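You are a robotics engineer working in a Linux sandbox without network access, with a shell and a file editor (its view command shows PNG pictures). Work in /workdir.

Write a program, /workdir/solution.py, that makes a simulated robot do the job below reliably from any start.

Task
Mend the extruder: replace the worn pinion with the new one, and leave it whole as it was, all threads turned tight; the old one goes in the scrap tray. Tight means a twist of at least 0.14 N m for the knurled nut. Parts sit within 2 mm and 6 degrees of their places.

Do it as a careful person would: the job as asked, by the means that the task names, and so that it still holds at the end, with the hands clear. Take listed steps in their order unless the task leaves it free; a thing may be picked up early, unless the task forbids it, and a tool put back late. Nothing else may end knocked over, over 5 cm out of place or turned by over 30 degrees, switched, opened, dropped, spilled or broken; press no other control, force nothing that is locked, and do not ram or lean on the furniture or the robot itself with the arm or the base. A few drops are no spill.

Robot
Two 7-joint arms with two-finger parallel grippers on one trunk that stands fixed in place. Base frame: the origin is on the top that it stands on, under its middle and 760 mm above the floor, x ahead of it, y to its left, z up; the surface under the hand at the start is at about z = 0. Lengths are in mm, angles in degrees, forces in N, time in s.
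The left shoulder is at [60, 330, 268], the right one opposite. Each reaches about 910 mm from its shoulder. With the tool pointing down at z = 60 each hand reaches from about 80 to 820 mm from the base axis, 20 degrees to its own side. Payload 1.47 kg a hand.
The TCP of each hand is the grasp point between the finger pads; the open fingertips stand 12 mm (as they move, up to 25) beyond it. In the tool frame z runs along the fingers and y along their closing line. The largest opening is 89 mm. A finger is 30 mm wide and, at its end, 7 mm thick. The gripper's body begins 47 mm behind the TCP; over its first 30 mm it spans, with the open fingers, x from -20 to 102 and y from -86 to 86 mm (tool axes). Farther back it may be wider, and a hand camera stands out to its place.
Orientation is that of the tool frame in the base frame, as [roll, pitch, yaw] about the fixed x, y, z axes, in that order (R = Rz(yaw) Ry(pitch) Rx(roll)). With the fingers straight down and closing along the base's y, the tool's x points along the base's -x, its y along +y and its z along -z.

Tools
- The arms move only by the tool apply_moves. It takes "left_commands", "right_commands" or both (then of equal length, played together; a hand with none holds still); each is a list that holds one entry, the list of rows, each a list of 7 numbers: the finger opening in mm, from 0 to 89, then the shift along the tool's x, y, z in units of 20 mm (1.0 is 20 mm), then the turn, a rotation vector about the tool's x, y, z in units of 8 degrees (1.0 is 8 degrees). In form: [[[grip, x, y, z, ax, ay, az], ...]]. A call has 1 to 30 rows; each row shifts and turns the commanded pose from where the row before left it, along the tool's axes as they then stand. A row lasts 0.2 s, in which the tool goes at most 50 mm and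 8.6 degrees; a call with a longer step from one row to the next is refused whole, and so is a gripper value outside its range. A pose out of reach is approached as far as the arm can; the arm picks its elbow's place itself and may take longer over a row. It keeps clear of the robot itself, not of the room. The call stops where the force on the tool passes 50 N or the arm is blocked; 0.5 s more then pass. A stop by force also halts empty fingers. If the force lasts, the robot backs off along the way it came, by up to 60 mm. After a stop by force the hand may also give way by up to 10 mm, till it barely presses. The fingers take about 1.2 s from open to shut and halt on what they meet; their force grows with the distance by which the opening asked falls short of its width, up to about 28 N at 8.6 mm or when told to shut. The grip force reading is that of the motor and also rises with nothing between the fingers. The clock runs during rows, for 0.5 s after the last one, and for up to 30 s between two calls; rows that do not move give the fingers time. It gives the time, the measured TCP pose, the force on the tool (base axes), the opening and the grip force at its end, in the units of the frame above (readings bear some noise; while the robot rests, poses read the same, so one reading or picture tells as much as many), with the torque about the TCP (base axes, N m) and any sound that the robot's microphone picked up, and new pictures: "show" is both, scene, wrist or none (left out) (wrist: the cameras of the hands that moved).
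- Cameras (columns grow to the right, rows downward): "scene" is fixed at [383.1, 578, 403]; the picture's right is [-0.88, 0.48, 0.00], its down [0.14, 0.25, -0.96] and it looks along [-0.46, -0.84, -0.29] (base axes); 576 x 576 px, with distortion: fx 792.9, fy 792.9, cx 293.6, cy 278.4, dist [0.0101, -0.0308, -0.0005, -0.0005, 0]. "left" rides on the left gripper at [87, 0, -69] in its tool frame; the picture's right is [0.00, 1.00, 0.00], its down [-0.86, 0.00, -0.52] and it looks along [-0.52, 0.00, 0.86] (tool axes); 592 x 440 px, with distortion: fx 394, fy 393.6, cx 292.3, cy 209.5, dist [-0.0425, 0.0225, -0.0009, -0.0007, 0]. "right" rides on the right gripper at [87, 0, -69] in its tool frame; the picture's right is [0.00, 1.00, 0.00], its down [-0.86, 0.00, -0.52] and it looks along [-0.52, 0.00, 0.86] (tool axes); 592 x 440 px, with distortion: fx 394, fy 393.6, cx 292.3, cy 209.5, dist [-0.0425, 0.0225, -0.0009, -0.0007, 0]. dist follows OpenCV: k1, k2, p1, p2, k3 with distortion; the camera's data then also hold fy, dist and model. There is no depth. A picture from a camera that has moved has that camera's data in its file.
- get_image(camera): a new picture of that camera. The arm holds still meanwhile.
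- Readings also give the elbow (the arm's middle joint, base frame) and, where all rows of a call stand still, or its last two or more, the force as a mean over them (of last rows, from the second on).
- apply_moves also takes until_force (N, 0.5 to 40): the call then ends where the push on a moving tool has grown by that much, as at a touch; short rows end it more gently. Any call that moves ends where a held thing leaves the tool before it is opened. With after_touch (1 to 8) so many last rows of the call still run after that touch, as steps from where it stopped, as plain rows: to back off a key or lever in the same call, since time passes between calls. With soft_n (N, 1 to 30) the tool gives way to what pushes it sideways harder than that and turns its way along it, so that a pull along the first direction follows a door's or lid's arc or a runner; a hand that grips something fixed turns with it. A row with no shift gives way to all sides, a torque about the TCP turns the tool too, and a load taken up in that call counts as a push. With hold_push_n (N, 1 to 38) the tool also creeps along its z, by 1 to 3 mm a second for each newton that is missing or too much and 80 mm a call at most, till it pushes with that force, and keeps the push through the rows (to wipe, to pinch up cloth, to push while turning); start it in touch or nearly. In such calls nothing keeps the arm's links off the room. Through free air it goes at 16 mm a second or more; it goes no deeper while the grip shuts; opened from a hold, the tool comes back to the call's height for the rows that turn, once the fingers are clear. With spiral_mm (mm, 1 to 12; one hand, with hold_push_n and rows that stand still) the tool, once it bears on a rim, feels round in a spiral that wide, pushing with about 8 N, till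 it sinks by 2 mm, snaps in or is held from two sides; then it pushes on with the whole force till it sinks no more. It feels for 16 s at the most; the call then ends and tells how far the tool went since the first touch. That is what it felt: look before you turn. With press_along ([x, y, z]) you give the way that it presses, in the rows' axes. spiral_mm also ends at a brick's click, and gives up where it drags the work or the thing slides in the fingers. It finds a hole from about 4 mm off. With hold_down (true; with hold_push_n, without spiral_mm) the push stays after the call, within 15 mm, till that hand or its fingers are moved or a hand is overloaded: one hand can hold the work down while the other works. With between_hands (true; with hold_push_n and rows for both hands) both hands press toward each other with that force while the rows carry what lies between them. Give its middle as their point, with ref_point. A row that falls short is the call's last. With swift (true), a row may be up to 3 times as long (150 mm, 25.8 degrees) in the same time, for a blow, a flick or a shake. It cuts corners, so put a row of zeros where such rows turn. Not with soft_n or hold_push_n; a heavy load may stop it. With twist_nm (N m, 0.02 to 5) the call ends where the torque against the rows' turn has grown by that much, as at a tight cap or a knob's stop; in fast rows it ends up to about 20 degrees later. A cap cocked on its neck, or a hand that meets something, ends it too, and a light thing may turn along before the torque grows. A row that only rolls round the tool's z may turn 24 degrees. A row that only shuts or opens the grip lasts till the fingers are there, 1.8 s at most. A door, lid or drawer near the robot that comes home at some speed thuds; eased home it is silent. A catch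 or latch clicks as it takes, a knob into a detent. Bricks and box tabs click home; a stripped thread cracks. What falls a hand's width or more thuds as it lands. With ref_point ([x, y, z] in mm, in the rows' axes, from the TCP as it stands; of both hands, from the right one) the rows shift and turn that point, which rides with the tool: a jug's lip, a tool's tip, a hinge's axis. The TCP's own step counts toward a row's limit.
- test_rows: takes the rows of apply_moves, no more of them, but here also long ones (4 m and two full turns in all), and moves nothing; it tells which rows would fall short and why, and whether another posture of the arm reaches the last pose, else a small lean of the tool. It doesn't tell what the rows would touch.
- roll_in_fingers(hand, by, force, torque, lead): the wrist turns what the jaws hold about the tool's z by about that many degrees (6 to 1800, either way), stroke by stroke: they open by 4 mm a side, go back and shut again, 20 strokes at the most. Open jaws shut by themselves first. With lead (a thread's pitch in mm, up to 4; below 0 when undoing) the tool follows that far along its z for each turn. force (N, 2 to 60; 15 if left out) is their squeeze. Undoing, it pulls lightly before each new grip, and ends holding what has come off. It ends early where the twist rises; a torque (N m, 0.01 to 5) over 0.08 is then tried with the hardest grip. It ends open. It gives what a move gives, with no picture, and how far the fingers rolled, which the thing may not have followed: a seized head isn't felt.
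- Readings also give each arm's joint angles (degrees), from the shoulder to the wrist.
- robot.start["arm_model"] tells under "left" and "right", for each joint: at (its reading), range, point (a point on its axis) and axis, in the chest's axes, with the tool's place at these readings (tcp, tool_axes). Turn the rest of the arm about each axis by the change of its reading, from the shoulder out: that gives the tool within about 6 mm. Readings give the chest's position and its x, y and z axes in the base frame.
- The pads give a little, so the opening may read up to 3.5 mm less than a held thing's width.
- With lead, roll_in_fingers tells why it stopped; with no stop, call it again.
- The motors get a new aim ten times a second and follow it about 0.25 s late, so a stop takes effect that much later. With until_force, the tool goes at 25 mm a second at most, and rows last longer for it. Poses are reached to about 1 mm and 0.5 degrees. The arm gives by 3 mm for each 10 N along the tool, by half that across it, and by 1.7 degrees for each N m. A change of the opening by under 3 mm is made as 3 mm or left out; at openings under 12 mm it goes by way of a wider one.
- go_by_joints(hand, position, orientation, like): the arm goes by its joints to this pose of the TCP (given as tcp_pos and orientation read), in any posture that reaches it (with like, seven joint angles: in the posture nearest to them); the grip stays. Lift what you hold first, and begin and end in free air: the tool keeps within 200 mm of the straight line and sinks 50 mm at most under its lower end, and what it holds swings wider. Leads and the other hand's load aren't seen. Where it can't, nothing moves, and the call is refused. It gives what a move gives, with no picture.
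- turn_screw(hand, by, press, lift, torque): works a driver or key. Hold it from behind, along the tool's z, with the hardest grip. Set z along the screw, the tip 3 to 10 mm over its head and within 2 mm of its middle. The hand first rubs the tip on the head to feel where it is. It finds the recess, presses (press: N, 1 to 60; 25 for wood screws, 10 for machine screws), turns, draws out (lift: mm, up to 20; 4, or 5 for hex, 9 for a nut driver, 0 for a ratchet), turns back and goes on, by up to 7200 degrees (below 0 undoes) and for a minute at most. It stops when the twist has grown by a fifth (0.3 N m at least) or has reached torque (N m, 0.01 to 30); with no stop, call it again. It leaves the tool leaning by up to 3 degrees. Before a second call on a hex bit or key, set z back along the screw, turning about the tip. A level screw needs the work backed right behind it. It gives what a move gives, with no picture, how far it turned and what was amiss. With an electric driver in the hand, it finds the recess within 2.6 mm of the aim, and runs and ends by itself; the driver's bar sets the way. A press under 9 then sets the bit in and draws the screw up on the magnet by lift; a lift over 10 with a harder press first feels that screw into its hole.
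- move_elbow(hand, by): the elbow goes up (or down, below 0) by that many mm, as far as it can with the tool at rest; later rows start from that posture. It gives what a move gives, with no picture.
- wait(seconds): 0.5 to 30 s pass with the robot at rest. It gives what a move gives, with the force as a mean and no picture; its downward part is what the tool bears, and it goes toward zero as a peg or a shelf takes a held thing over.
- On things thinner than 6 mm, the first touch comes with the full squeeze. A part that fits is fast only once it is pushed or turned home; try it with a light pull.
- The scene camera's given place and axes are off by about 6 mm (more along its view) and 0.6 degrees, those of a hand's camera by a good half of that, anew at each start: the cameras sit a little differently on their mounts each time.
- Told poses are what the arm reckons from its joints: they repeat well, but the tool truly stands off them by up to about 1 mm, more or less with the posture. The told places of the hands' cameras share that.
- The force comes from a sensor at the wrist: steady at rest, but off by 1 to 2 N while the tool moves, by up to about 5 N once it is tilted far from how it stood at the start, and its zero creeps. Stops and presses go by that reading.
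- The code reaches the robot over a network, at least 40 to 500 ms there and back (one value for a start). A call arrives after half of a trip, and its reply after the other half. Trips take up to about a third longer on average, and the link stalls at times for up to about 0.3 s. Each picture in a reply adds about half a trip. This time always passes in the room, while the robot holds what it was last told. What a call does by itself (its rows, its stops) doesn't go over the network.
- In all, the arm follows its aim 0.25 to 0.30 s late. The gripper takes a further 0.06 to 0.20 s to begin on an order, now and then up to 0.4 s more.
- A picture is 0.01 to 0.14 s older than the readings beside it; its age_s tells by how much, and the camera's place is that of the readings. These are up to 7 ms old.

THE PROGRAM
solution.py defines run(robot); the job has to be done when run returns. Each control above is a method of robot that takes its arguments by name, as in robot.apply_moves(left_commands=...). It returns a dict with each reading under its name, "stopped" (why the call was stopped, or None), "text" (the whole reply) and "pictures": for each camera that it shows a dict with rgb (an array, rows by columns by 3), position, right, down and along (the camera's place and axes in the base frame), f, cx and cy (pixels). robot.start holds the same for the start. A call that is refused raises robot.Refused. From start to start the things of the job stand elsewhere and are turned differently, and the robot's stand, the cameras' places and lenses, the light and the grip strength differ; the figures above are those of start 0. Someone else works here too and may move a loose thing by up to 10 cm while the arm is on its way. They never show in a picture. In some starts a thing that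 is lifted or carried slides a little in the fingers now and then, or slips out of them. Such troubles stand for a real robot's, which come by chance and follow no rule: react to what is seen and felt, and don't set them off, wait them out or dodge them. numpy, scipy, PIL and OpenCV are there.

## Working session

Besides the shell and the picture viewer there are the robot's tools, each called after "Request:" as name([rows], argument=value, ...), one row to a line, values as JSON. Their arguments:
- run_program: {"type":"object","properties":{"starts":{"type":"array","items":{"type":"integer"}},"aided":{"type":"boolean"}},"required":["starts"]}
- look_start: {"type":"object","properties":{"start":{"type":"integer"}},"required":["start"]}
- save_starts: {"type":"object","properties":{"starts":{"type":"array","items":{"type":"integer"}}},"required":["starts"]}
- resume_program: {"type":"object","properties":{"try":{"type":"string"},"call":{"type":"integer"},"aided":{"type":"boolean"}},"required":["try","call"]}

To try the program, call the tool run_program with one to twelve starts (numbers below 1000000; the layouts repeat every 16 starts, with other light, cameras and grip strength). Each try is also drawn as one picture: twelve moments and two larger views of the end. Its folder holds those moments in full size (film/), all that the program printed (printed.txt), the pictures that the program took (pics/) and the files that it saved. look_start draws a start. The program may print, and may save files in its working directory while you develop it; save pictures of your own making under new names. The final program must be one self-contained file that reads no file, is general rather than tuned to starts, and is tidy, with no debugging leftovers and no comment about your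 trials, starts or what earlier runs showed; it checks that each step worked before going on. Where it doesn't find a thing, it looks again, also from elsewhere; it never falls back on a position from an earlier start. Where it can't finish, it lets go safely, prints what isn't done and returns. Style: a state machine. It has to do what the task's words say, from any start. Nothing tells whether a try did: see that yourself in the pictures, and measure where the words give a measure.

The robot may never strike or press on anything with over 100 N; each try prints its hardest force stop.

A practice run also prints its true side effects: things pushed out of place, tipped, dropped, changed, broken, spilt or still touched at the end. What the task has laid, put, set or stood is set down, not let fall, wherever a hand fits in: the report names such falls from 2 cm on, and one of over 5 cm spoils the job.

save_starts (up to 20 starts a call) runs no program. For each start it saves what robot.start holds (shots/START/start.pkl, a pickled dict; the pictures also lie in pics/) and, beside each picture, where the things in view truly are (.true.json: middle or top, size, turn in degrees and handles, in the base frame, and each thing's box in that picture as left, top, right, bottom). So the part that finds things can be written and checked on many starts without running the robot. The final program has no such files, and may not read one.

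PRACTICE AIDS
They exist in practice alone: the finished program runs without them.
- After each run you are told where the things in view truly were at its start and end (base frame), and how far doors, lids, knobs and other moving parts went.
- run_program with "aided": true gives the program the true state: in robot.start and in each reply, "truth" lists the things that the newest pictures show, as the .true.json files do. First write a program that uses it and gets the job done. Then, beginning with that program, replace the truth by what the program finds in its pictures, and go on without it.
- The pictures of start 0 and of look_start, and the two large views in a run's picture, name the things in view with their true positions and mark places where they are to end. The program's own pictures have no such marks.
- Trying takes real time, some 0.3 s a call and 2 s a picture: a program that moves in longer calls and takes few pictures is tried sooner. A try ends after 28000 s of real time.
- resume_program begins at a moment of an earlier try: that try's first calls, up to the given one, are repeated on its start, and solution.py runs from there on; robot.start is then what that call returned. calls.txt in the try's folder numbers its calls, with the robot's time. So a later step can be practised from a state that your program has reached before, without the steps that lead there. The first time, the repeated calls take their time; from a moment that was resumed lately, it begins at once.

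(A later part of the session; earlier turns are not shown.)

```bash
cd /workdir && cat src/f_work.py
```

```text
# ---------------------------------------------------------------------------------------------
# Skills: going, looking, taking and putting
# ---------------------------------------------------------------------------------------------

TIP_FROM, TIP_TO = 45.0, -20.0
HOPELESS = 1500.0
OVERHANG = 28.0
SURVEY = [((250, 130, 380), -20, 12), ((290, -10, 350), 0, 10), ((230, -150, 370), -20, 15),
          ((120, -130, 370), -90, 22), ((130, 110, 330), -135, 25)]
CLOSE_VIEWS = [(-135, 0, 25, 150), (-90, 10, 10, 145), (-45, 15, 10, 160), (0, 0, 25, 140), (45, 0, 25, 150)]


def survey_poses():
    return [Pose.putting(CAMERA_PLACE, np.array(camera, float), yaw, tilt) for camera, yaw, tilt in SURVEY]


def grip_point(part, tilt):
    """Where the part's middle is to lie in the tool frame. A leaning finger takes it with its low corner."""
    if tilt == 0 and not part.lying:
        return np.array([0, 0, FINGER_REACH - part.grip_depth + part.height / 2])
    lean, rise = np.radians(abs(tilt)), min(part.rise, NUT_DIAMETER / 2) - 1.5
    run = min(rise / np.tan(2 * lean + 1e-6), FINGER_HALF_WIDTH * np.cos(lean))
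    return np.array([np.copysign(1, tilt) * (run * np.cos(lean) + rise * np.sin(lean) - FINGER_HALF_WIDTH), 0,
                     FINGER_REACH + run * np.sin(lean) - rise * np.cos(lean)])


class Worker:
    """The hand, the bench and the parts, with the skills that the job is made of."""

    def __init__(self, robot):
        self.hand = Hand(robot)
        self.nuts = [Part("nut", NUT_DIAMETER, NUT_DIAMETER, NUT_HEIGHT, grip_depth=12, play=5) for _ in range(2)]
        self.cover = Part("cover", COVER_LENGTH, COVER_WIDTH, COVER_HEIGHT, grip_depth=6.5, play=6)
        self.worn, self.new = (Part(name, PINION_DIAMETER, PINION_DIAMETER, PINION_HEIGHT, grip_depth=9, play=6)
                               for name in ("worn pinion", "new pinion"))
        self.new.fitted, self.new.lost = False, True
        self.bench = Bench([*self.nuts, self.cover, self.new, self.worn])

    def on_extruder(self, along, z):
        middle, yaw = self.bench.extruder
        return at_height(middle + along * heading(yaw), z)

    def seat(self, part):
        """Where a part rests when it is slid onto its pins."""
        if part in self.nuts:
            return self.on_extruder(STUD_SPACING * (self.nuts.index(part) - 0.5), NUT_REST)
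        return self.on_extruder(0, COVER_SEAT) if part is self.cover else self.on_extruder(SHAFT_OFFSET, PINION_SEAT)

    def is_seated(self, part):
        seat = self.seat(part)
        askew = part is self.cover and (part.rise > 7 or abs(wrap(part.yaw - self.bench.extruder[1], 180)) > 8)
        return gap(part.place, seat) < 4.5 and part.place[2] < seat[2] + 4 and not askew

    # Going

    def route(self, goal, then=(), opening=None):
        """The lowest way to a pose that is clear of the bench and in reach, or None."""
        hand, start = self.hand, self.hand.pose
        heights, points = self.bench.heights(but=hand.load), hand_points(hand.width, hand.load)
        for level in range(40, 230, 10):
            ends = [Pose(at_height(end.place, max(level, end.place[2])), end.yaw, end.tilt) for end in (start, goal)]
            if not any(self.bench.intrusion(heights, pose, points, 10) for pose in ends[0].steps_to(ends[1], 15, 10)):
                break
        middle = Pose(np.array([190.0, 0.0, max(level, 160)]), (start.yaw + goal.yaw) / 2, 10.0)
        risen = [Pose(at_height(end.place, max(140, end.place[2])), end.yaw, end.tilt) for end in ends]
        inward = Pose(risen[0].toward(middle, 0.3).place, start.yaw, start.tilt)
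        for way in ([*ends, goal], [risen[0], middle, risen[1], goal], [inward, middle, risen[1], goal]):
            if hand.reaches([*way, *then], opening):
                return way
        return None

    def travel(self, goal):
        way = self.route(goal)
        if way is None:
            raise Trouble("there is no clear way for the arm")
        self.hand.move(*way)

    def choose(self, options, opening, standoff, but=None, then=lambda pose: []):
        """Of (cost, pose) options, the best that is clear and in reach, and the way to its standoff.

        `then` gives, for a pose, further poses that the hand is to take from there.
        """
        bench, points, yaw = self.bench, hand_points(opening, None), self.hand.pose.yaw
        perched = but not in (None, self.hand.load) and but.place[2] > 40
        heights = bench.heights(but, detailed=perched)
        overhangs = cv2.dilate(heights, disc(OVERHANG / bench.STEP))

        def trouble(pose):
            return (bench.intrusion(heights, pose, points, 1) + 100 * bench.bumps_near(pose)
                    + 0.08 * bench.intrusion(overhangs, pose, points, above=95 if perched else 45))

        plans = [(cost + abs(pose.yaw - yaw) / 60, [pose, *then(pose)]) for cost, pose in options]
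        plans = [(cost + sum(map(trouble, poses)), poses) for cost, poses in plans
                 if all(abs(pose.yaw - pose.bearing) < 163 for pose in poses)]
        for cost, poses in sorted(plans, key=lambda plan: plan[0]):
            way = cost < HOPELESS and self.route(poses[0].backed(standoff), poses, opening)
            if way:
                return poses[0], way
        raise Trouble("there is no clear pose for the hand")

    # Looking

    def look(self, target, distance=165.0, tilt=20.0, unlike=()):
        """A view of a point, if possible from another side than the views given."""
        sight_line = CAMERA_PLACE + distance * np.array([-np.sin(np.radians(20)), 0, np.cos(np.radians(20))])
        sides = [angle_of(-view.told_axes[:, 1]) for view in unlike]
        options = [(abs(lean - tilt) + sum(max(0, 110 - abs(wrap(yaw - side))) for side in sides),
                    Pose.putting(sight_line, target, yaw, lean))
                   for yaw, lean in product(range(0, 360, 30), (0, 10, 20, 30, 40))]
        with suppress(OutOfReach):
            self.hand.move(*self.choose(options, self.hand.width, 0.0)[1])
        return self.hand.view()

    def survey(self):
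        """Views of the whole bench."""
        views = []
        for pose in survey_poses():
            way = self.route(pose)
            if way:
                self.hand.move(*way, step=45)
                views.append(self.hand.view())
        return views

    def spots(self, part, views, floors, least=0.1):
        """The places on floors of these heights where the views show a spot of a round part's colour."""
        feature = bluish if part in self.nuts else brassiness if part is self.new else dullness
        rise = part.rise + 3
        return [spot - rise * UP for spot in find_spots(views, feature, np.add(floors, rise), part.width / 2, least)]

    def sight(self, part, view, within=14.0):
        """Correct a part's place from a view if it shows near where it is thought to be."""
        top, yaw = part.top, part.yaw
        if part is self.cover and part.lying:
            sightings = []
        elif part is self.cover:
            found, yaw = fit_cover(view, top, yaw) or find_cover(view, top[2]) or (None, yaw)
            sightings = [found]
        elif part.lying or part is self.worn or part is self.new and part.fitted:
            sightings = self.spots(part, [view], [part.place[2]])
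        elif part is self.new:
            sightings = [find_upright_pinion(view, top, top[2], within)]
        else:
            sightings = find_nuts(view, top[2])
        sightings = [found for found in sightings if found is not None and gap(found, top) < within]
        if sightings:
            part.place, part.yaw = at_height(min(sightings, key=lambda found: gap(found, top)), part.place[2]), yaw
        return bool(sightings)

    def confirm(self, part, within):
        """Whether a part shows where it is thought to be: from here, or else from one of two other sides."""
        views = [self.hand.view()]
        while not self.sight(part, views[-1], within):
            if len(views) == 3:
                return False
            views.append(self.look(part.top, distance=150, unlike=views))
        return True

    def inspect(self, part, guess):
        """Look at a guessed place from several sides; if the part is there, learn just how it stands or lies."""
        views, sightings = [], []
        part.stand(guess)
        while len(views) < 3 and len(sightings) < 2:
            views.append(self.look(part.top, tilt=5, unlike=views))
            if part is not self.worn and self.sight(part, views[-1], within=22):
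                sightings.append((views[-1], views[-1].project(part.top)))
        if len(sightings) == 2:
            floor = triangulate(sightings)[2] - part.height
            top = part.height + (floor if floor > 3 else 0.0)
            part.place = np.mean([view.locate(pixel, top) for view, pixel in sightings], axis=0) - part.height * UP
            if part is not self.cover or floor < 3 or self.is_seated(part):
                return True
        if part is self.cover:
            found = find_tumbled_cover(views, part.top)
            if found:
                part.tumble(*found)
            return bool(found)
        part.lying, part.rise = True, part.width / 2
        beneath = [other for other in self.bench.loose(but=part) if gap(other.place, guess) < other.length / 2]
        floors = [guess[2], *(other.top[2] for other in beneath)]
        spots = [spot for spot in self.spots(part, views, floors, least=0.3) if gap(spot, guess) < 15]
        if spots:
            part.place = spots[0]
            part.yaw = (way_of_bore if part in self.nuts else way_to_teeth)(views, part.middle)
        return bool(spots)

    def guesses(self, part, views, floors, last):
        """The places where the views hint at a part, likeliest first. Floors above the bench are the extruder's."""
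        if part is self.cover:
            places = [found[0] - part.height * UP for floor, view in product(floors, views)
                      if (found := find_cover(view, floor + part.height))]
        else:
            places = self.spots(part, views, floors)
        places = [place for place in places if place[2] < 1 or gap(place, self.bench.extruder[0]) < 55]
        places.sort(key=lambda place: self.bench.at(self.bench.clutter, place) > place[2] + 50)
        if part is self.cover:
            return places[:1] + [point - part.height * UP for point in find_white_things(views, last)]
        return places

    def find(self, part, views=None, floors=(0.0,), taken=()):
        """Search for a part: in the views given or near where it was, then all over the bench.

        `taken` are places of other things. What stood on the bench from the outset is looked at last.
        """
        last, part.lost = part.place, True
        taken = [*taken, *(other.place for other in (*self.nuts, self.worn, self.new) if not other.lost)]

        def is_free(place, among_clutter):
            if part is self.cover:
                return True
            cluttered = place[2] < 1 and self.bench.at(self.bench.clutter, place) > 0
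            return (among_clutter or not cluttered) and all(np.linalg.norm(place - other) > 10 for other in taken)

        searches = [(lambda: views or [self.look(at_height(last, 0.0), distance=300)], last is None),
                    (self.survey, last is None), (self.survey, True)]
        for search, among_clutter in searches:
            guesses = self.guesses(part, search(), floors, last)
            for guess in [guess for guess in guesses if is_free(guess, among_clutter)][:2]:
                if self.inspect(part, guess) and is_free(part.place, among_clutter):
                    part.lost = False
                    return
        part.place = last
        raise Trouble(f"the {part.name} is not to be found")

    def find_tray(self, views=None):
        """Find the scrap tray: in the views given or near where it was, then all over the bench."""
        for search in (lambda: views or [self.look(self.bench.tray[0], distance=280)], self.survey, self.survey):
            pictures = search()
            for group in (pictures, *([view] for view in pictures)):
                if found := find_tray(group):
                    self.bench.tray = found
                    return
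        raise Trouble("the scrap tray is not to be found")

    # Taking and putting

    def grasps(self, part):
        """The (cost, pose) options for taking a loose part; where it is hemmed in, the fingers stand off its middle."""
        if part is self.cover:
            along = heading(part.yaw) + part.slope * UP
            return [(3 * tilt + (20 + abs(run) if run else 0),
                     Pose.putting(grip_point(part, tilt), part.middle + run * along, part.yaw + turn, tilt))
                    for run, turn, tilt in product(range(-36, 37, 12), (0, 180), (0, 15, 30))]
        if part.lying:
            turns = (0, 180) if part in self.nuts else (0, 90, 180, 270)
            ways = [(30 + tilt + turn % 180 / 9, part.yaw + turn, tilt) for turn in turns for tilt in (0, 15, 30)]
            if part is not self.worn:
                ways += [(0, part.yaw + turn, TIP_FROM) for turn in (turns if part in self.nuts else (0,))]
        else:
            ways = [(cost, yaw, tilt) for yaw in ALL_YAWS for cost, tilt in ((0, 0), (40, 30), (45, 15), (60, -15))]
        return [(cost + 6 * abs(run), Pose.putting(grip_point(part, tilt), part.middle + run * heading(yaw), yaw, tilt))
                for cost, yaw, tilt in ways for run in ((0,) if tilt else (0, -11, 11))]

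    def pulls_back(self, lift, rest_force):
        """Raise the hand a little; returns whether what it holds is still fast."""
        hand = self.hand
        hand.play(hand.rows_through([hand.pose.shifted(lift * UP)], 2, 5) + hand.still(3))
        return hand.read("contact_force")[2] < rest_force - 1.6

    def sticks(self, rest_force):
        return self.pulls_back(3, rest_force - 1) and self.pulls_back(3, rest_force - 1)

    def close_on(self, part, pose, opening):
        """From just behind a grasp pose, feel in and grip; without the part, let go and back out.

        The loose cover is gripped however deep the fingers get, and tried with a light pull.
        """
        hand, anyhow = self.hand, part is self.cover and not part.fitted
        hand.open(opening)
        rest_force = hand.read("contact_force")[2]
        short = hand.feel(pose, force=4.0, step=2.5) and np.linalg.norm(hand.pose.place - pose.place) > 1.5
        if short and anyhow:
            hand.move(hand.pose.backed(1.0))
        if (anyhow or not short) and hand.grip(part):
            part.hold, part.hold_yaw = hand.to_tool(part.middle) * (1, 0, 1), part.yaw - hand.pose.yaw
            if not (anyhow and self.sticks(rest_force)):
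                return True
        self.bench.bumps.append(pose)
        hand.open(opening)
        hand.retreat(40)
        return False

    def pick(self, part):
        """Take a loose part, looking at it up to the last moment; a tumbled cover is taken as it was last seen."""
        hand, confirmed = self.hand, False
        for _ in range(6):
            hand.open(part.opening)
            grasp, way = self.choose(self.grasps(part), part.opening, 60, but=part)
            hand.move(*way)
            planned, tool_point = part.place, (part.middle - grasp.place) @ grasp.axes
            blind = confirmed or part is self.cover and part.lying
            for standoff in (26, 18):
                if not (self.sight(part, hand.view()) or blind) or gap(part.place, planned) > 6:
                    self.find(part)
                    confirmed = gap(part.place, planned) < 2
                    break
                yaw = grasp.yaw + (wrap(part.yaw - grasp.yaw, 180) if part is self.cover else 0)
                grasp = Pose.putting(tool_point, part.middle, yaw, grasp.tilt)
                hand.move(grasp.backed(standoff + max(0, part.rise - 12)))
            else:
                if self.close_on(part, grasp, part.opening):
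                    self.check_hold(part)
                    hand.move(hand.pose.shifted(12 * UP), step=10)
                    return grasp
                view, confirmed = hand.view(), False
                for neighbour in self.bench.loose(but=part):
                    self.sight(neighbour, view, within=28)
                if blind:
                    self.find(part)
        raise Trouble(f"the {part.name} could not be picked up")

    def check_hold(self, part):
        """Measure where an upright part sits in the fingers; returns how far it is seen to have slid."""
        hand = self.hand
        part.place, part.yaw = hand.from_tool(part.hold) - part.rise * UP, hand.pose.yaw + part.hold_yaw
        if part.lying or part is self.worn or not self.sight(part, hand.view()):
            return 0.0
        before, part.hold = part.hold, hand.to_tool(part.middle)
        return float(np.linalg.norm(part.hold - before))

    def lower(self, part, pose, way, opening):
        """Carry a part along a way, lower it till it touches and let go. A cover on edge is nudged flat."""
        hand, doubt = self.hand, 16 if part is self.cover and part.lying else 0
        hand.move(*way, pose.backed(9 + doubt))
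        if not hand.feel(pose.shifted(-(8 + doubt) * UP)):
            raise Trouble(f"the {part.name} finds nothing to stand on")
        part.place, part.yaw = at_height(hand.from_tool(part.hold), 0.0), hand.pose.yaw + part.hold_yaw
        on_edge = part is self.cover and hand.width < part.width / 2
        hand.open(opening)
        if on_edge:
            lowest = hand.pose.place[2] + (hand_points(opening, None) @ hand.axes[2]).min()
            hand.move(hand.pose.shifted((part.width - 6 - lowest) * UP), step=8)
            hand.feel(hand.pose.shifted((opening / 2 + 10) * hand.axes[:, 1]), force=5, step=4)
        hand.retreat(60)

    def set_down_options(self, part, tilt):
        """The (cost, pose) options for setting down the part in the hand."""
        rise = np.hypot(part.width, part.height) / 2 + 2 if tilt == TIP_TO else part.rise
        return [(cost, Pose.putting(part.hold, spot + rise * UP, yaw, tilt))
                for cost, spot, yaw in self.bench.free_spots(part)]

    def put_down(self, part, tilt, then=lambda pose: []):
        """Set the part in the hand down on a free spot."""
        self.lower(part, *self.choose(self.set_down_options(part, tilt), part.opening, 35, part, then), part.opening)

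    def park(self, part):
        """Set a part aside upright and see that it stands."""
        self.put_down(part, round(self.hand.pose.tilt / 5) * 5)
        if not self.sight(part, self.hand.view()):
            self.find(part)

    def rearrange(self, part, grasp):
        """Put the part in the hand where it is easier to take; tip a lying one up, or lay it where that can be done.

        A cover held on edge is placed by where its middle will be once it has been nudged flat.
        """
        def tipping_grasp(pose):
            middle = pose.place + pose.axes @ part.hold
            tipping = Pose.putting(grip_point(part, TIP_FROM), middle, pose.yaw + part.hold_yaw, TIP_FROM)
            return [pose.backed(50), tipping.backed(60), tipping]

        if part is self.cover:
            part.breadth = part.width
            if self.hand.width < part.width / 2:
                part.hold[1] = (part.width + part.height) / 2
        if part is self.cover or not part.lying:
            return self.park(part)
        if grasp.tilt == TIP_FROM:
            self.put_down(part, TIP_TO)
        else:
            self.put_down(part, grasp.tilt, tipping_grasp)
        if not self.inspect(part, part.place):
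            self.find(part)

    def set_out(self, part):
        """Move a loose part until it stands upright on the bench where the upright hand can take it by its middle."""
        for _ in range(7):
            if part.place[2] < 15 and not part.lying:
                grasp, _ = self.choose(self.grasps(part), part.opening, 60, part)
                if not grasp.tilt and gap(grasp.place, part.place) < 1:
                    return
            self.rearrange(part, self.pick(part))
        raise Trouble(f"the {part.name} could not be stood upright")

    def fetch(self, part):
        """End up holding a loose part upright, by its middle, in the upright hand."""
        for _ in range(7):
            grasp = self.pick(part)
            if not part.lying and not grasp.tilt and np.linalg.norm(part.hold - grip_point(part, 0)) < 4:
                return
            self.rearrange(part, grasp)
        raise Trouble(f"the {part.name} could not be taken upright")

    def slide_on(self, part, seat, pin_top, yaw):
        """Lower the part in the hand over its pins down to its seat; returns whether it got there."""
        hand = self.hand

        def over(z):
            return Pose.putting(part.hold, at_height(seat, z + part.rise), yaw)

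        self.travel(over(max(pin_top, STUD_TOP) + 14))
        if self.check_hold(part) > 2.0:
            return False
        hand.move(over(pin_top + 3))
        goal = over(seat[2])
        hand.feel(goal.shifted(-2.5 * UP), step=1.2)
        if hand.pose.place[2] > goal.place[2] + 1.5:
            hand.play(hand.still(3), hold_push_n=6, spiral_mm=4)
        if abs(hand.pose.place[2] - goal.place[2]) < 1.5:
            part.place = at_height(hand.from_tool(part.hold), seat[2])
            return True
        hand.move(hand.pose.shifted((STUD_TOP + 10 - seat[2]) * UP), step=8)
        return False
```

```bash
cd /workdir && cat src/g_job.py
```

```text
# ---------------------------------------------------------------------------------------------
# The job
# ---------------------------------------------------------------------------------------------

UNDO_YAW, SCREW_YAW = -110.0, 70.0
NUT_NEARLY_DOWN = NUT_SEAT + 2.2 * THREAD_PITCH
MOST_STROKES = 24
MOST_SETBACKS = 12
EXTRUDER_FLOORS = (0.0, 25.0, PINION_SEAT, COVER_SEAT, NUT_SEAT, STUD_TOP)


class State(Enum):
    GET_READY = "bring the arms into position"
    SURVEY = "find the extruder, the tray and the new pinion"
    SET_OUT = "set out the new pinion"
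    UNDO_NUT = "take off the nuts"
    LIFT_COVER = "take off the cover"
    SCRAP_WORN = "put the worn pinion in the scrap tray"
    FIT_PINION = "fit the new pinion"
    FIT_COVER = "fit the cover"
    FIT_NUT = "fit and tighten the nuts"
    CHECK = "check the work"
    RECOVER = "free the hand"
    RETRIEVE = "retrieve a part that is not in its place"
    GIVE_UP = "leave off safely"
    DONE = "nothing"


class Repair(Worker):
    """The state machine. Each state's method does one step and returns the next state."""

    def __init__(self, robot):
        super().__init__(robot)
        self.ready = self.surveyed = self.scrapped = self.worn_missed = False
        self.tight = []

    def run(self):
        state, setbacks = self.next_step(), 0
        while state is not State.DONE:
            try:
                state = getattr(self, "on_" + state.name.lower())()
            except (Trouble, self.hand.robot.Refused) as trouble:
                print(f"Setback while trying to {state.value}: {trouble}")
                if isinstance(trouble, Blocked):
                    self.bench.bumps.append(self.hand.pose)
                setbacks += 1
                hopeful = setbacks <= MOST_SETBACKS and self.hand.reading["t"] < TIME_ALLOWED
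                state = State.RECOVER if hopeful else State.GIVE_UP

    def open_steps(self):
        """The steps still to do, in their order. A worn pinion that a search has missed waits for the others."""
        opened = not self.worn.fitted
        put_off = [self.worn] if opened and self.worn_missed and len(self.tight) < 2 else []
        done = {State.GET_READY: self.ready,
                State.SURVEY: self.surveyed,
                State.RETRIEVE: not any(part.lost for part in self.bench.parts if part not in put_off),
                State.SET_OUT: self.bench.kept_free,
                State.UNDO_NUT: opened or not any(nut.fitted for nut in self.nuts),
                State.LIFT_COVER: opened or not self.cover.fitted,
                State.SCRAP_WORN: self.scrapped or put_off,
                State.FIT_PINION: self.new.fitted,
                State.FIT_COVER: opened and self.cover.fitted,
                State.FIT_NUT: len(self.tight) == 2,
                State.CHECK: False}
        return [state for state in done if not done[state]]

    def next_step(self):
        return self.open_steps()[0]

    @property
    def lengthwise(self):
        """The hand's yaw whose fingers close across the extruder."""
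        return wrap(self.bench.extruder[1] + 90, 180) - 90

    def expect(self, part, within):
        """Make sure that a part shows where it is thought to be."""
        if not self.confirm(part, within):
            part.lost = True
            self.scrapped &= not self.worn.lost
            raise Trouble(f"the {part.name} is not where it should be")

    def expect_cover_seated(self):
        """See the cover on the extruder and take the extruder's place from it."""
        self.cover.stand(self.seat(self.cover))
        self.cover.yaw = self.bench.extruder[1]
        self.expect(self.cover, within=3)
        self.bench.extruder = (self.cover.place, self.cover.yaw)

    def is_in_tray(self, part):
        middle, yaw = self.bench.tray
        return beyond_rectangle(part.place - middle, yaw, TRAY_LENGTH, TRAY_WIDTH) < -6

    # Getting ready

    def on_get_ready(self):
        self.hand.swing("right", Pose(np.array([100.0, -720.0, 330.0]), -84.0), (-84, -5, 0, 125, 0, 50, 0))
        self.hand.swing("left", survey_poses()[0], (61, -64, 0, 153, 0, 82, 42))
        self.ready = True
        return self.next_step()

    def on_survey(self):
        hand = self.hand
        hand.open(89)
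        views = self.survey()
        pairs = [pair for view in views if (pair := find_nut_pair(view))]
        if not pairs:
            raise Trouble("the extruder's nuts are not to be seen")
        close = self.circle_round(np.median(pairs, axis=0).mean(0))
        tops = calibrate(views + close, hand.mount)
        if tops is None:
            raise Trouble("the views of the extruder do not agree")
        middle, yaw = tops.mean(0), angle_of(tops[1] - tops[0])
        holes = [hole for view in close if (hole := find_hole(view, at_height(middle, NUT_SEAT))) is not None]
        if not holes:
            raise Trouble("the cover's shaft hole is not to be seen")
        if (np.median(holes, axis=0) - middle) @ heading(yaw) < 0:
            tops, yaw = tops[::-1], yaw + 180
        for nut, top in zip(self.nuts, tops):
            nut.place = at_height(top, NUT_SEAT)
        self.bench.extruder, self.cover.yaw = (middle, yaw), yaw
        for part in (self.cover, self.worn):
            part.stand(self.seat(part))
        self.find_tray(views)
        self.bench.learn(views + close)
        self.find(self.new, views + close)
        self.bench.set_apart(self.new)
        self.surveyed = True
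        return self.next_step()

    def circle_round(self, middle):
        """Close views of the extruder from several sides."""
        views = []
        for yaw, tilt, back, z in CLOSE_VIEWS:
            pose = Pose(at_height(middle - back * heading(yaw), z), yaw, tilt)
            if self.hand.reaches([pose]):
                with suppress(OutOfReach):
                    self.hand.move(pose)
                views.append(self.hand.view())
        return views

    def on_set_out(self):
        """Have the new pinion ready, and a place for the cover, before anything is taken apart."""
        cover = self.cover
        self.set_out(self.new)
        cover.hold = grip_point(cover, 0)
        self.bench.kept_free[cover] = self.choose(self.set_down_options(cover, 0), cover.opening, 35)[0]
        return self.next_step()

    # Turning nuts

    def reach_nut(self, nut, yaw):
        """Grip a nut on its stud; returns the force and the twist that the empty hand reads."""
        hand = self.hand
        hand.open(nut.opening)
        self.travel(Pose.putting(grip_point(nut, 0), nut.middle, yaw).backed(40))
        rest = hand.read("contact_force")[2], hand.read("torque")[2]
        self.expect(nut, within=6)
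        pose = Pose.putting(grip_point(nut, 0), nut.middle, yaw)
        if not hand.is_at(pose.backed(40), 10):
            self.travel(pose.backed(40))
        hand.move(pose.backed(16), step=20)
        if not self.close_on(nut, pose, nut.opening):
            raise Trouble("the fingers do not get round the nut")
        return rest

    def regrip(self, nut, yaw):
        """Let go of a nut, turn back to a yaw and grip it again; returns the force without it."""
        hand, pose = self.hand, Pose.putting(grip_point(nut, 0), nut.middle, yaw)
        hand.load, hand.opening = None, nut.opening
        hand.play(hand.still() + hand.spin(pose.yaw - hand.pose.yaw) + hand.still())
        if not hand.is_at(pose, 1.3):
            hand.move(pose)
        rest_force = hand.read("contact_force")[2]
        if not hand.grip(nut):
            raise Trouble("the nut is no longer between the fingers")
        return rest_force

    def turn_nut(self, nut, rows, **options):
        """Run rows that turn a nut, keeping track of its height; returns why they were stopped, or None."""
        before = self.hand.pose.yaw
        stopped = self.hand.play(rows, **options)
        rise = THREAD_PITCH * (self.hand.pose.yaw - before) / 360
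        nut.place = at_height(nut.place, np.clip(nut.place[2] + rise, NUT_SEAT, NUT_REST))
        return stopped

    def unscrew(self, nut):
        """Turn a nut off its stud, half a turn at a time, and set it aside."""
        hand = self.hand
        rest_force, _ = self.reach_nut(nut, UNDO_YAW)
        for _ in range(MOST_STROKES):
            self.turn_nut(nut, hand.spin(180))
            if nut.place[2] > NUT_REST - THREAD_PITCH / 2:
                low = hand.pose
                if not self.pulls_back(2, rest_force) and not self.pulls_back(3, rest_force):
                    break
                hand.move(low)
            rest_force = self.regrip(nut, UNDO_YAW)
        else:
            raise Trouble("the nut does not come off")
        nut.fitted = False
        hand.move(hand.pose.shifted(10 * UP), step=10)
        self.check_hold(nut)
        self.park(nut)

    def screw_down(self, nut, rest_twist):
        """Turn the nut in the hand on, half a turn at a time, till it resists; returns the twist that it took.

        A nut that resists while it still stands high is not forced.
        """
        hand, press = self.hand, [[0, 0, 0, THREAD_PITCH / 20, 0, 0, 0]]
        for _ in range(MOST_STROKES):
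            step = 12.0 if nut.place[2] < NUT_NEARLY_DOWN else 22.5
            if self.turn_nut(nut, press + hand.spin(-180, step), twist_nm=TWIST_FELT):
                twist = self.twist_up(nut, rest_twist, TWIST_AIM if nut.place[2] < NUT_NEARLY_DOWN else TWIST_FELT)
                if twist >= TWIST_FELT:
                    return twist
            self.regrip(nut, SCREW_YAW)
        raise Trouble("the nut does not come down on the cover")

    def twist_up(self, nut, rest_twist, aim):
        """Turn a nut on in small steps up to a twist; returns the greatest twist that it took.

        Where the pads slip over its knurls, it is gripped afresh at another angle.
        """
        hand, greatest = self.hand, 0.0
        for angle in (30, 40, 50):
            self.regrip(nut, SCREW_YAW - angle)
            twists = [0.0]
            while len(twists) < 20 and twists[-1] < aim:
                self.turn_nut(nut, hand.spin(-float(np.clip(50 * (aim - twists[-1]), 3, 8)), step=4) + hand.still(2))
                twists.append(hand.read("torque")[2] - rest_twist)
                runs_free = len(twists) > 6 and max(twists) < TWIST_FELT
                pads_slip = max(twists[:-4], default=0) > max(TWIST_FELT, *twists[-4:])
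                if runs_free or pads_slip:
                    break
            greatest = max(greatest, *twists)
            if not TWIST_FELT <= greatest < aim:
                break
        return greatest

    # Taking apart

    def on_undo_nut(self):
        self.unscrew(next(nut for nut in self.nuts if nut.fitted))
        return self.next_step()

    def lift_off(self, part, opening, pin_top):
        """Take a part straight up off its pins; returns where it sat."""
        hand = self.hand
        pose = Pose.putting(grip_point(part, 0), part.middle, self.lengthwise)
        self.travel(Pose(at_height(pose.place, 125), pose.yaw))
        rest_force = hand.read("contact_force")[2]
        hand.move(pose.backed(14), step=15)
        if not self.close_on(part, pose, opening):
            part.lost = True
            raise Trouble(f"the fingers do not get round the {part.name}")
        self.check_hold(part)
        seat = part.place
        if self.sticks(rest_force):
            hand.feel(pose)
            raise Trouble(f"the {part.name} sticks")
        part.fitted = False
        hand.move(pose.shifted((pin_top + 5 - seat[2]) * UP), step=5)
        return seat

    def on_lift_cover(self):
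        cover = self.cover
        self.hand.open(cover.opening)
        self.travel(Pose(self.on_extruder(0, 140), self.lengthwise))
        self.expect_cover_seated()
        self.bench.extruder = (self.lift_off(cover, cover.opening, STUD_TOP), cover.yaw)
        self.park(cover)
        return self.next_step()

    def over_tray(self, part):
        """Carry a part over the scrap tray, seeing that the tray is there; returns the pose to set it down."""
        for _ in range(3):
            middle, yaw = self.bench.tray
            floor = at_height(middle, TRAY_FLOOR + part.rise)
            options = [(tilt + abs(along) / 3 + abs(across) / 2,
                        Pose.putting(part.hold, floor + along * heading(yaw) + across * heading(yaw + 90), turn, tilt))
                       for along, across, turn, tilt in product((0, -16, 16), (0, -8, 8), range(0, 360, 45), (0, 20))]
            pose, way = self.choose(options, NARROW_OPENING, 55, but=part)
            self.hand.move(*way)
            view = self.hand.view()
            yellow, seen = view.sample(tray_yellow(view), level_grid(at_height(middle, TRAY_FLOOR), 30, 2, yaw))
            if (yellow * seen).sum() > 0.7 * seen.sum():
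                return pose
            self.find_tray()
        raise Trouble("the scrap tray does not stay in sight")

    def on_scrap_worn(self):
        worn = self.worn
        if worn.fitted:
            self.hand.open(NARROW_OPENING)
            worn.stand(self.seat(worn))
            self.lift_off(worn, NARROW_OPENING, SHAFT_TOP)
        elif self.hand.load is not worn:
            self.pick(worn)
        self.lower(worn, self.over_tray(worn), [], NARROW_OPENING + 4)
        worn.place = at_height(worn.place, TRAY_FLOOR)
        self.expect(worn, within=25)
        self.scrapped = self.is_in_tray(worn)
        return self.next_step()

    # Putting together

    def fit(self, part, pin_top, yaw, opening):
        """Fetch a part and seat it; if it does not go on, set it down and take it afresh."""
        for _ in range(4):
            self.fetch(part)
            if self.slide_on(part, self.seat(part), pin_top, yaw()):
                part.fitted = True
                self.hand.open(opening)
                self.hand.retreat(50)
                return
            self.park(part)
        raise Trouble(f"the {part.name} does not go on")

    def on_fit_pinion(self):
        self.fit(self.new, SHAFT_TOP, lambda: self.lengthwise, NARROW_OPENING)
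        yaw = self.bench.extruder[1]
        self.bench.extruder = (self.new.place - SHAFT_OFFSET * heading(yaw), yaw)
        self.expect(self.new, within=6)
        return self.next_step()

    def on_fit_cover(self):
        cover = self.cover
        self.fit(cover, STUD_TOP, lambda: self.bench.extruder[1] - round(cover.hold_yaw / 180) * 180, cover.opening)
        self.expect_cover_seated()
        return self.next_step()

    def on_fit_nut(self):
        hand, nut = self.hand, next(nut for nut in self.nuts if nut not in self.tight)
        if not nut.fitted:
            self.fit(nut, STUD_TOP, lambda: SCREW_YAW, nut.opening)
        _, rest_twist = self.reach_nut(nut, SCREW_YAW)
        twist = self.screw_down(nut, rest_twist)
        if nut.place[2] > NUT_NEARLY_DOWN:
            hand.open(nut.opening)
            hand.retreat(40)
            self.unscrew(nut)
            raise Trouble("the nut jammed on its thread and is off again")
        nut.place = at_height(nut.place, NUT_SEAT)
        if twist < TWIST_NEEDED + 0.02:
            raise Trouble(f"the nut took only {twist:.2f} N m")
        print(f"A nut is tight at {twist:.2f} N m.")
        self.tight.append(nut)
        hand.open(nut.opening)
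        hand.retreat(45)
        self.expect_cover_seated()
        return self.next_step()

    def on_check(self):
        """Look the work over and take the hand clear of it."""
        for nut in self.nuts:
            self.expect(nut, within=3)
        self.find_tray()
        self.expect(self.worn, within=25)
        self.scrapped = self.is_in_tray(self.worn)
        if not self.scrapped:
            raise Trouble("the worn pinion is not in the tray")
        self.travel(survey_poses()[1])
        self.hand.open(89)
        print("The extruder is mended, and the worn pinion is in the scrap tray.")
        return State.DONE

    # Trouble

    def on_recover(self):
        """Get the hand empty and clear; only the worn pinion may stay in it."""
        hand, part = self.hand, self.hand.load
        carried = part is not None and not part.fitted
        if carried and hand.holds(part):
            hand.move(hand.pose.shifted(30 * UP), step=15)
            if part is not self.worn:
                self.park(part)
            return self.next_step()
        if carried:
            part.place, part.lost = hand.from_tool(part.hold), True
        hand.release()
        hand.retreat(40)
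        return self.next_step()

    def on_retrieve(self):
        """Find a part that has strayed: on its seat, elsewhere on the extruder, or on the bench."""
        part = next(part for part in self.bench.parts if part.lost)
        last, seat, views = part.place, self.seat(part), []
        self.worn_missed |= part is self.worn
        if part.fitted:
            seat[2] = last[2]
        near = gap(last, self.bench.extruder[0]) < 70 and last[2] > 25
        part.yaw = self.bench.extruder[1]
        if not (near and gap(last, seat) < 15 and self.inspect(part, seat)):
            while len(views) < 3:
                views.append(self.look(at_height(last, 40 * near), distance=250, tilt=5, unlike=views))
            part.place = last
            self.find(part, views, EXTRUDER_FLOORS if near else (0.0,), [self.on_extruder(IDLER_OFFSET, PINION_SEAT)])
        part.lost, part.fitted = False, self.is_seated(part)
        self.worn_missed &= self.worn.lost
        if part.fitted:
            part.stand(at_height(part.place, seat[2]))
        elif part is self.worn:
            self.find_tray()
            self.scrapped = self.is_in_tray(part)
        else:
            self.tight = [nut for nut in self.tight if nut is not part]
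            self.set_out(part)
        return self.next_step()

    def on_give_up(self):
        """Set down what the hand holds, take the hand clear and tell what is left to do."""
        hand, part, failures = self.hand, self.hand.load, (Trouble, self.hand.robot.Refused)
        with suppress(*failures):
            if hand.holds(hand.load) and not part.fitted:
                self.put_down(part, round(hand.pose.tilt / 5) * 5)
        with suppress(*failures):
            if hand.holds(hand.load) and not part.fitted:
                hand.feel(hand.pose.shifted(-hand.pose.place[2] * UP), step=4)
        with suppress(*failures):
            hand.release()
            hand.retreat(80)
        self.worn_missed = False
        print("Not done: " + "; ".join(state.value for state in self.open_steps()) + ".")
        return State.DONE


def run(robot):
    Repair(robot).run()
```

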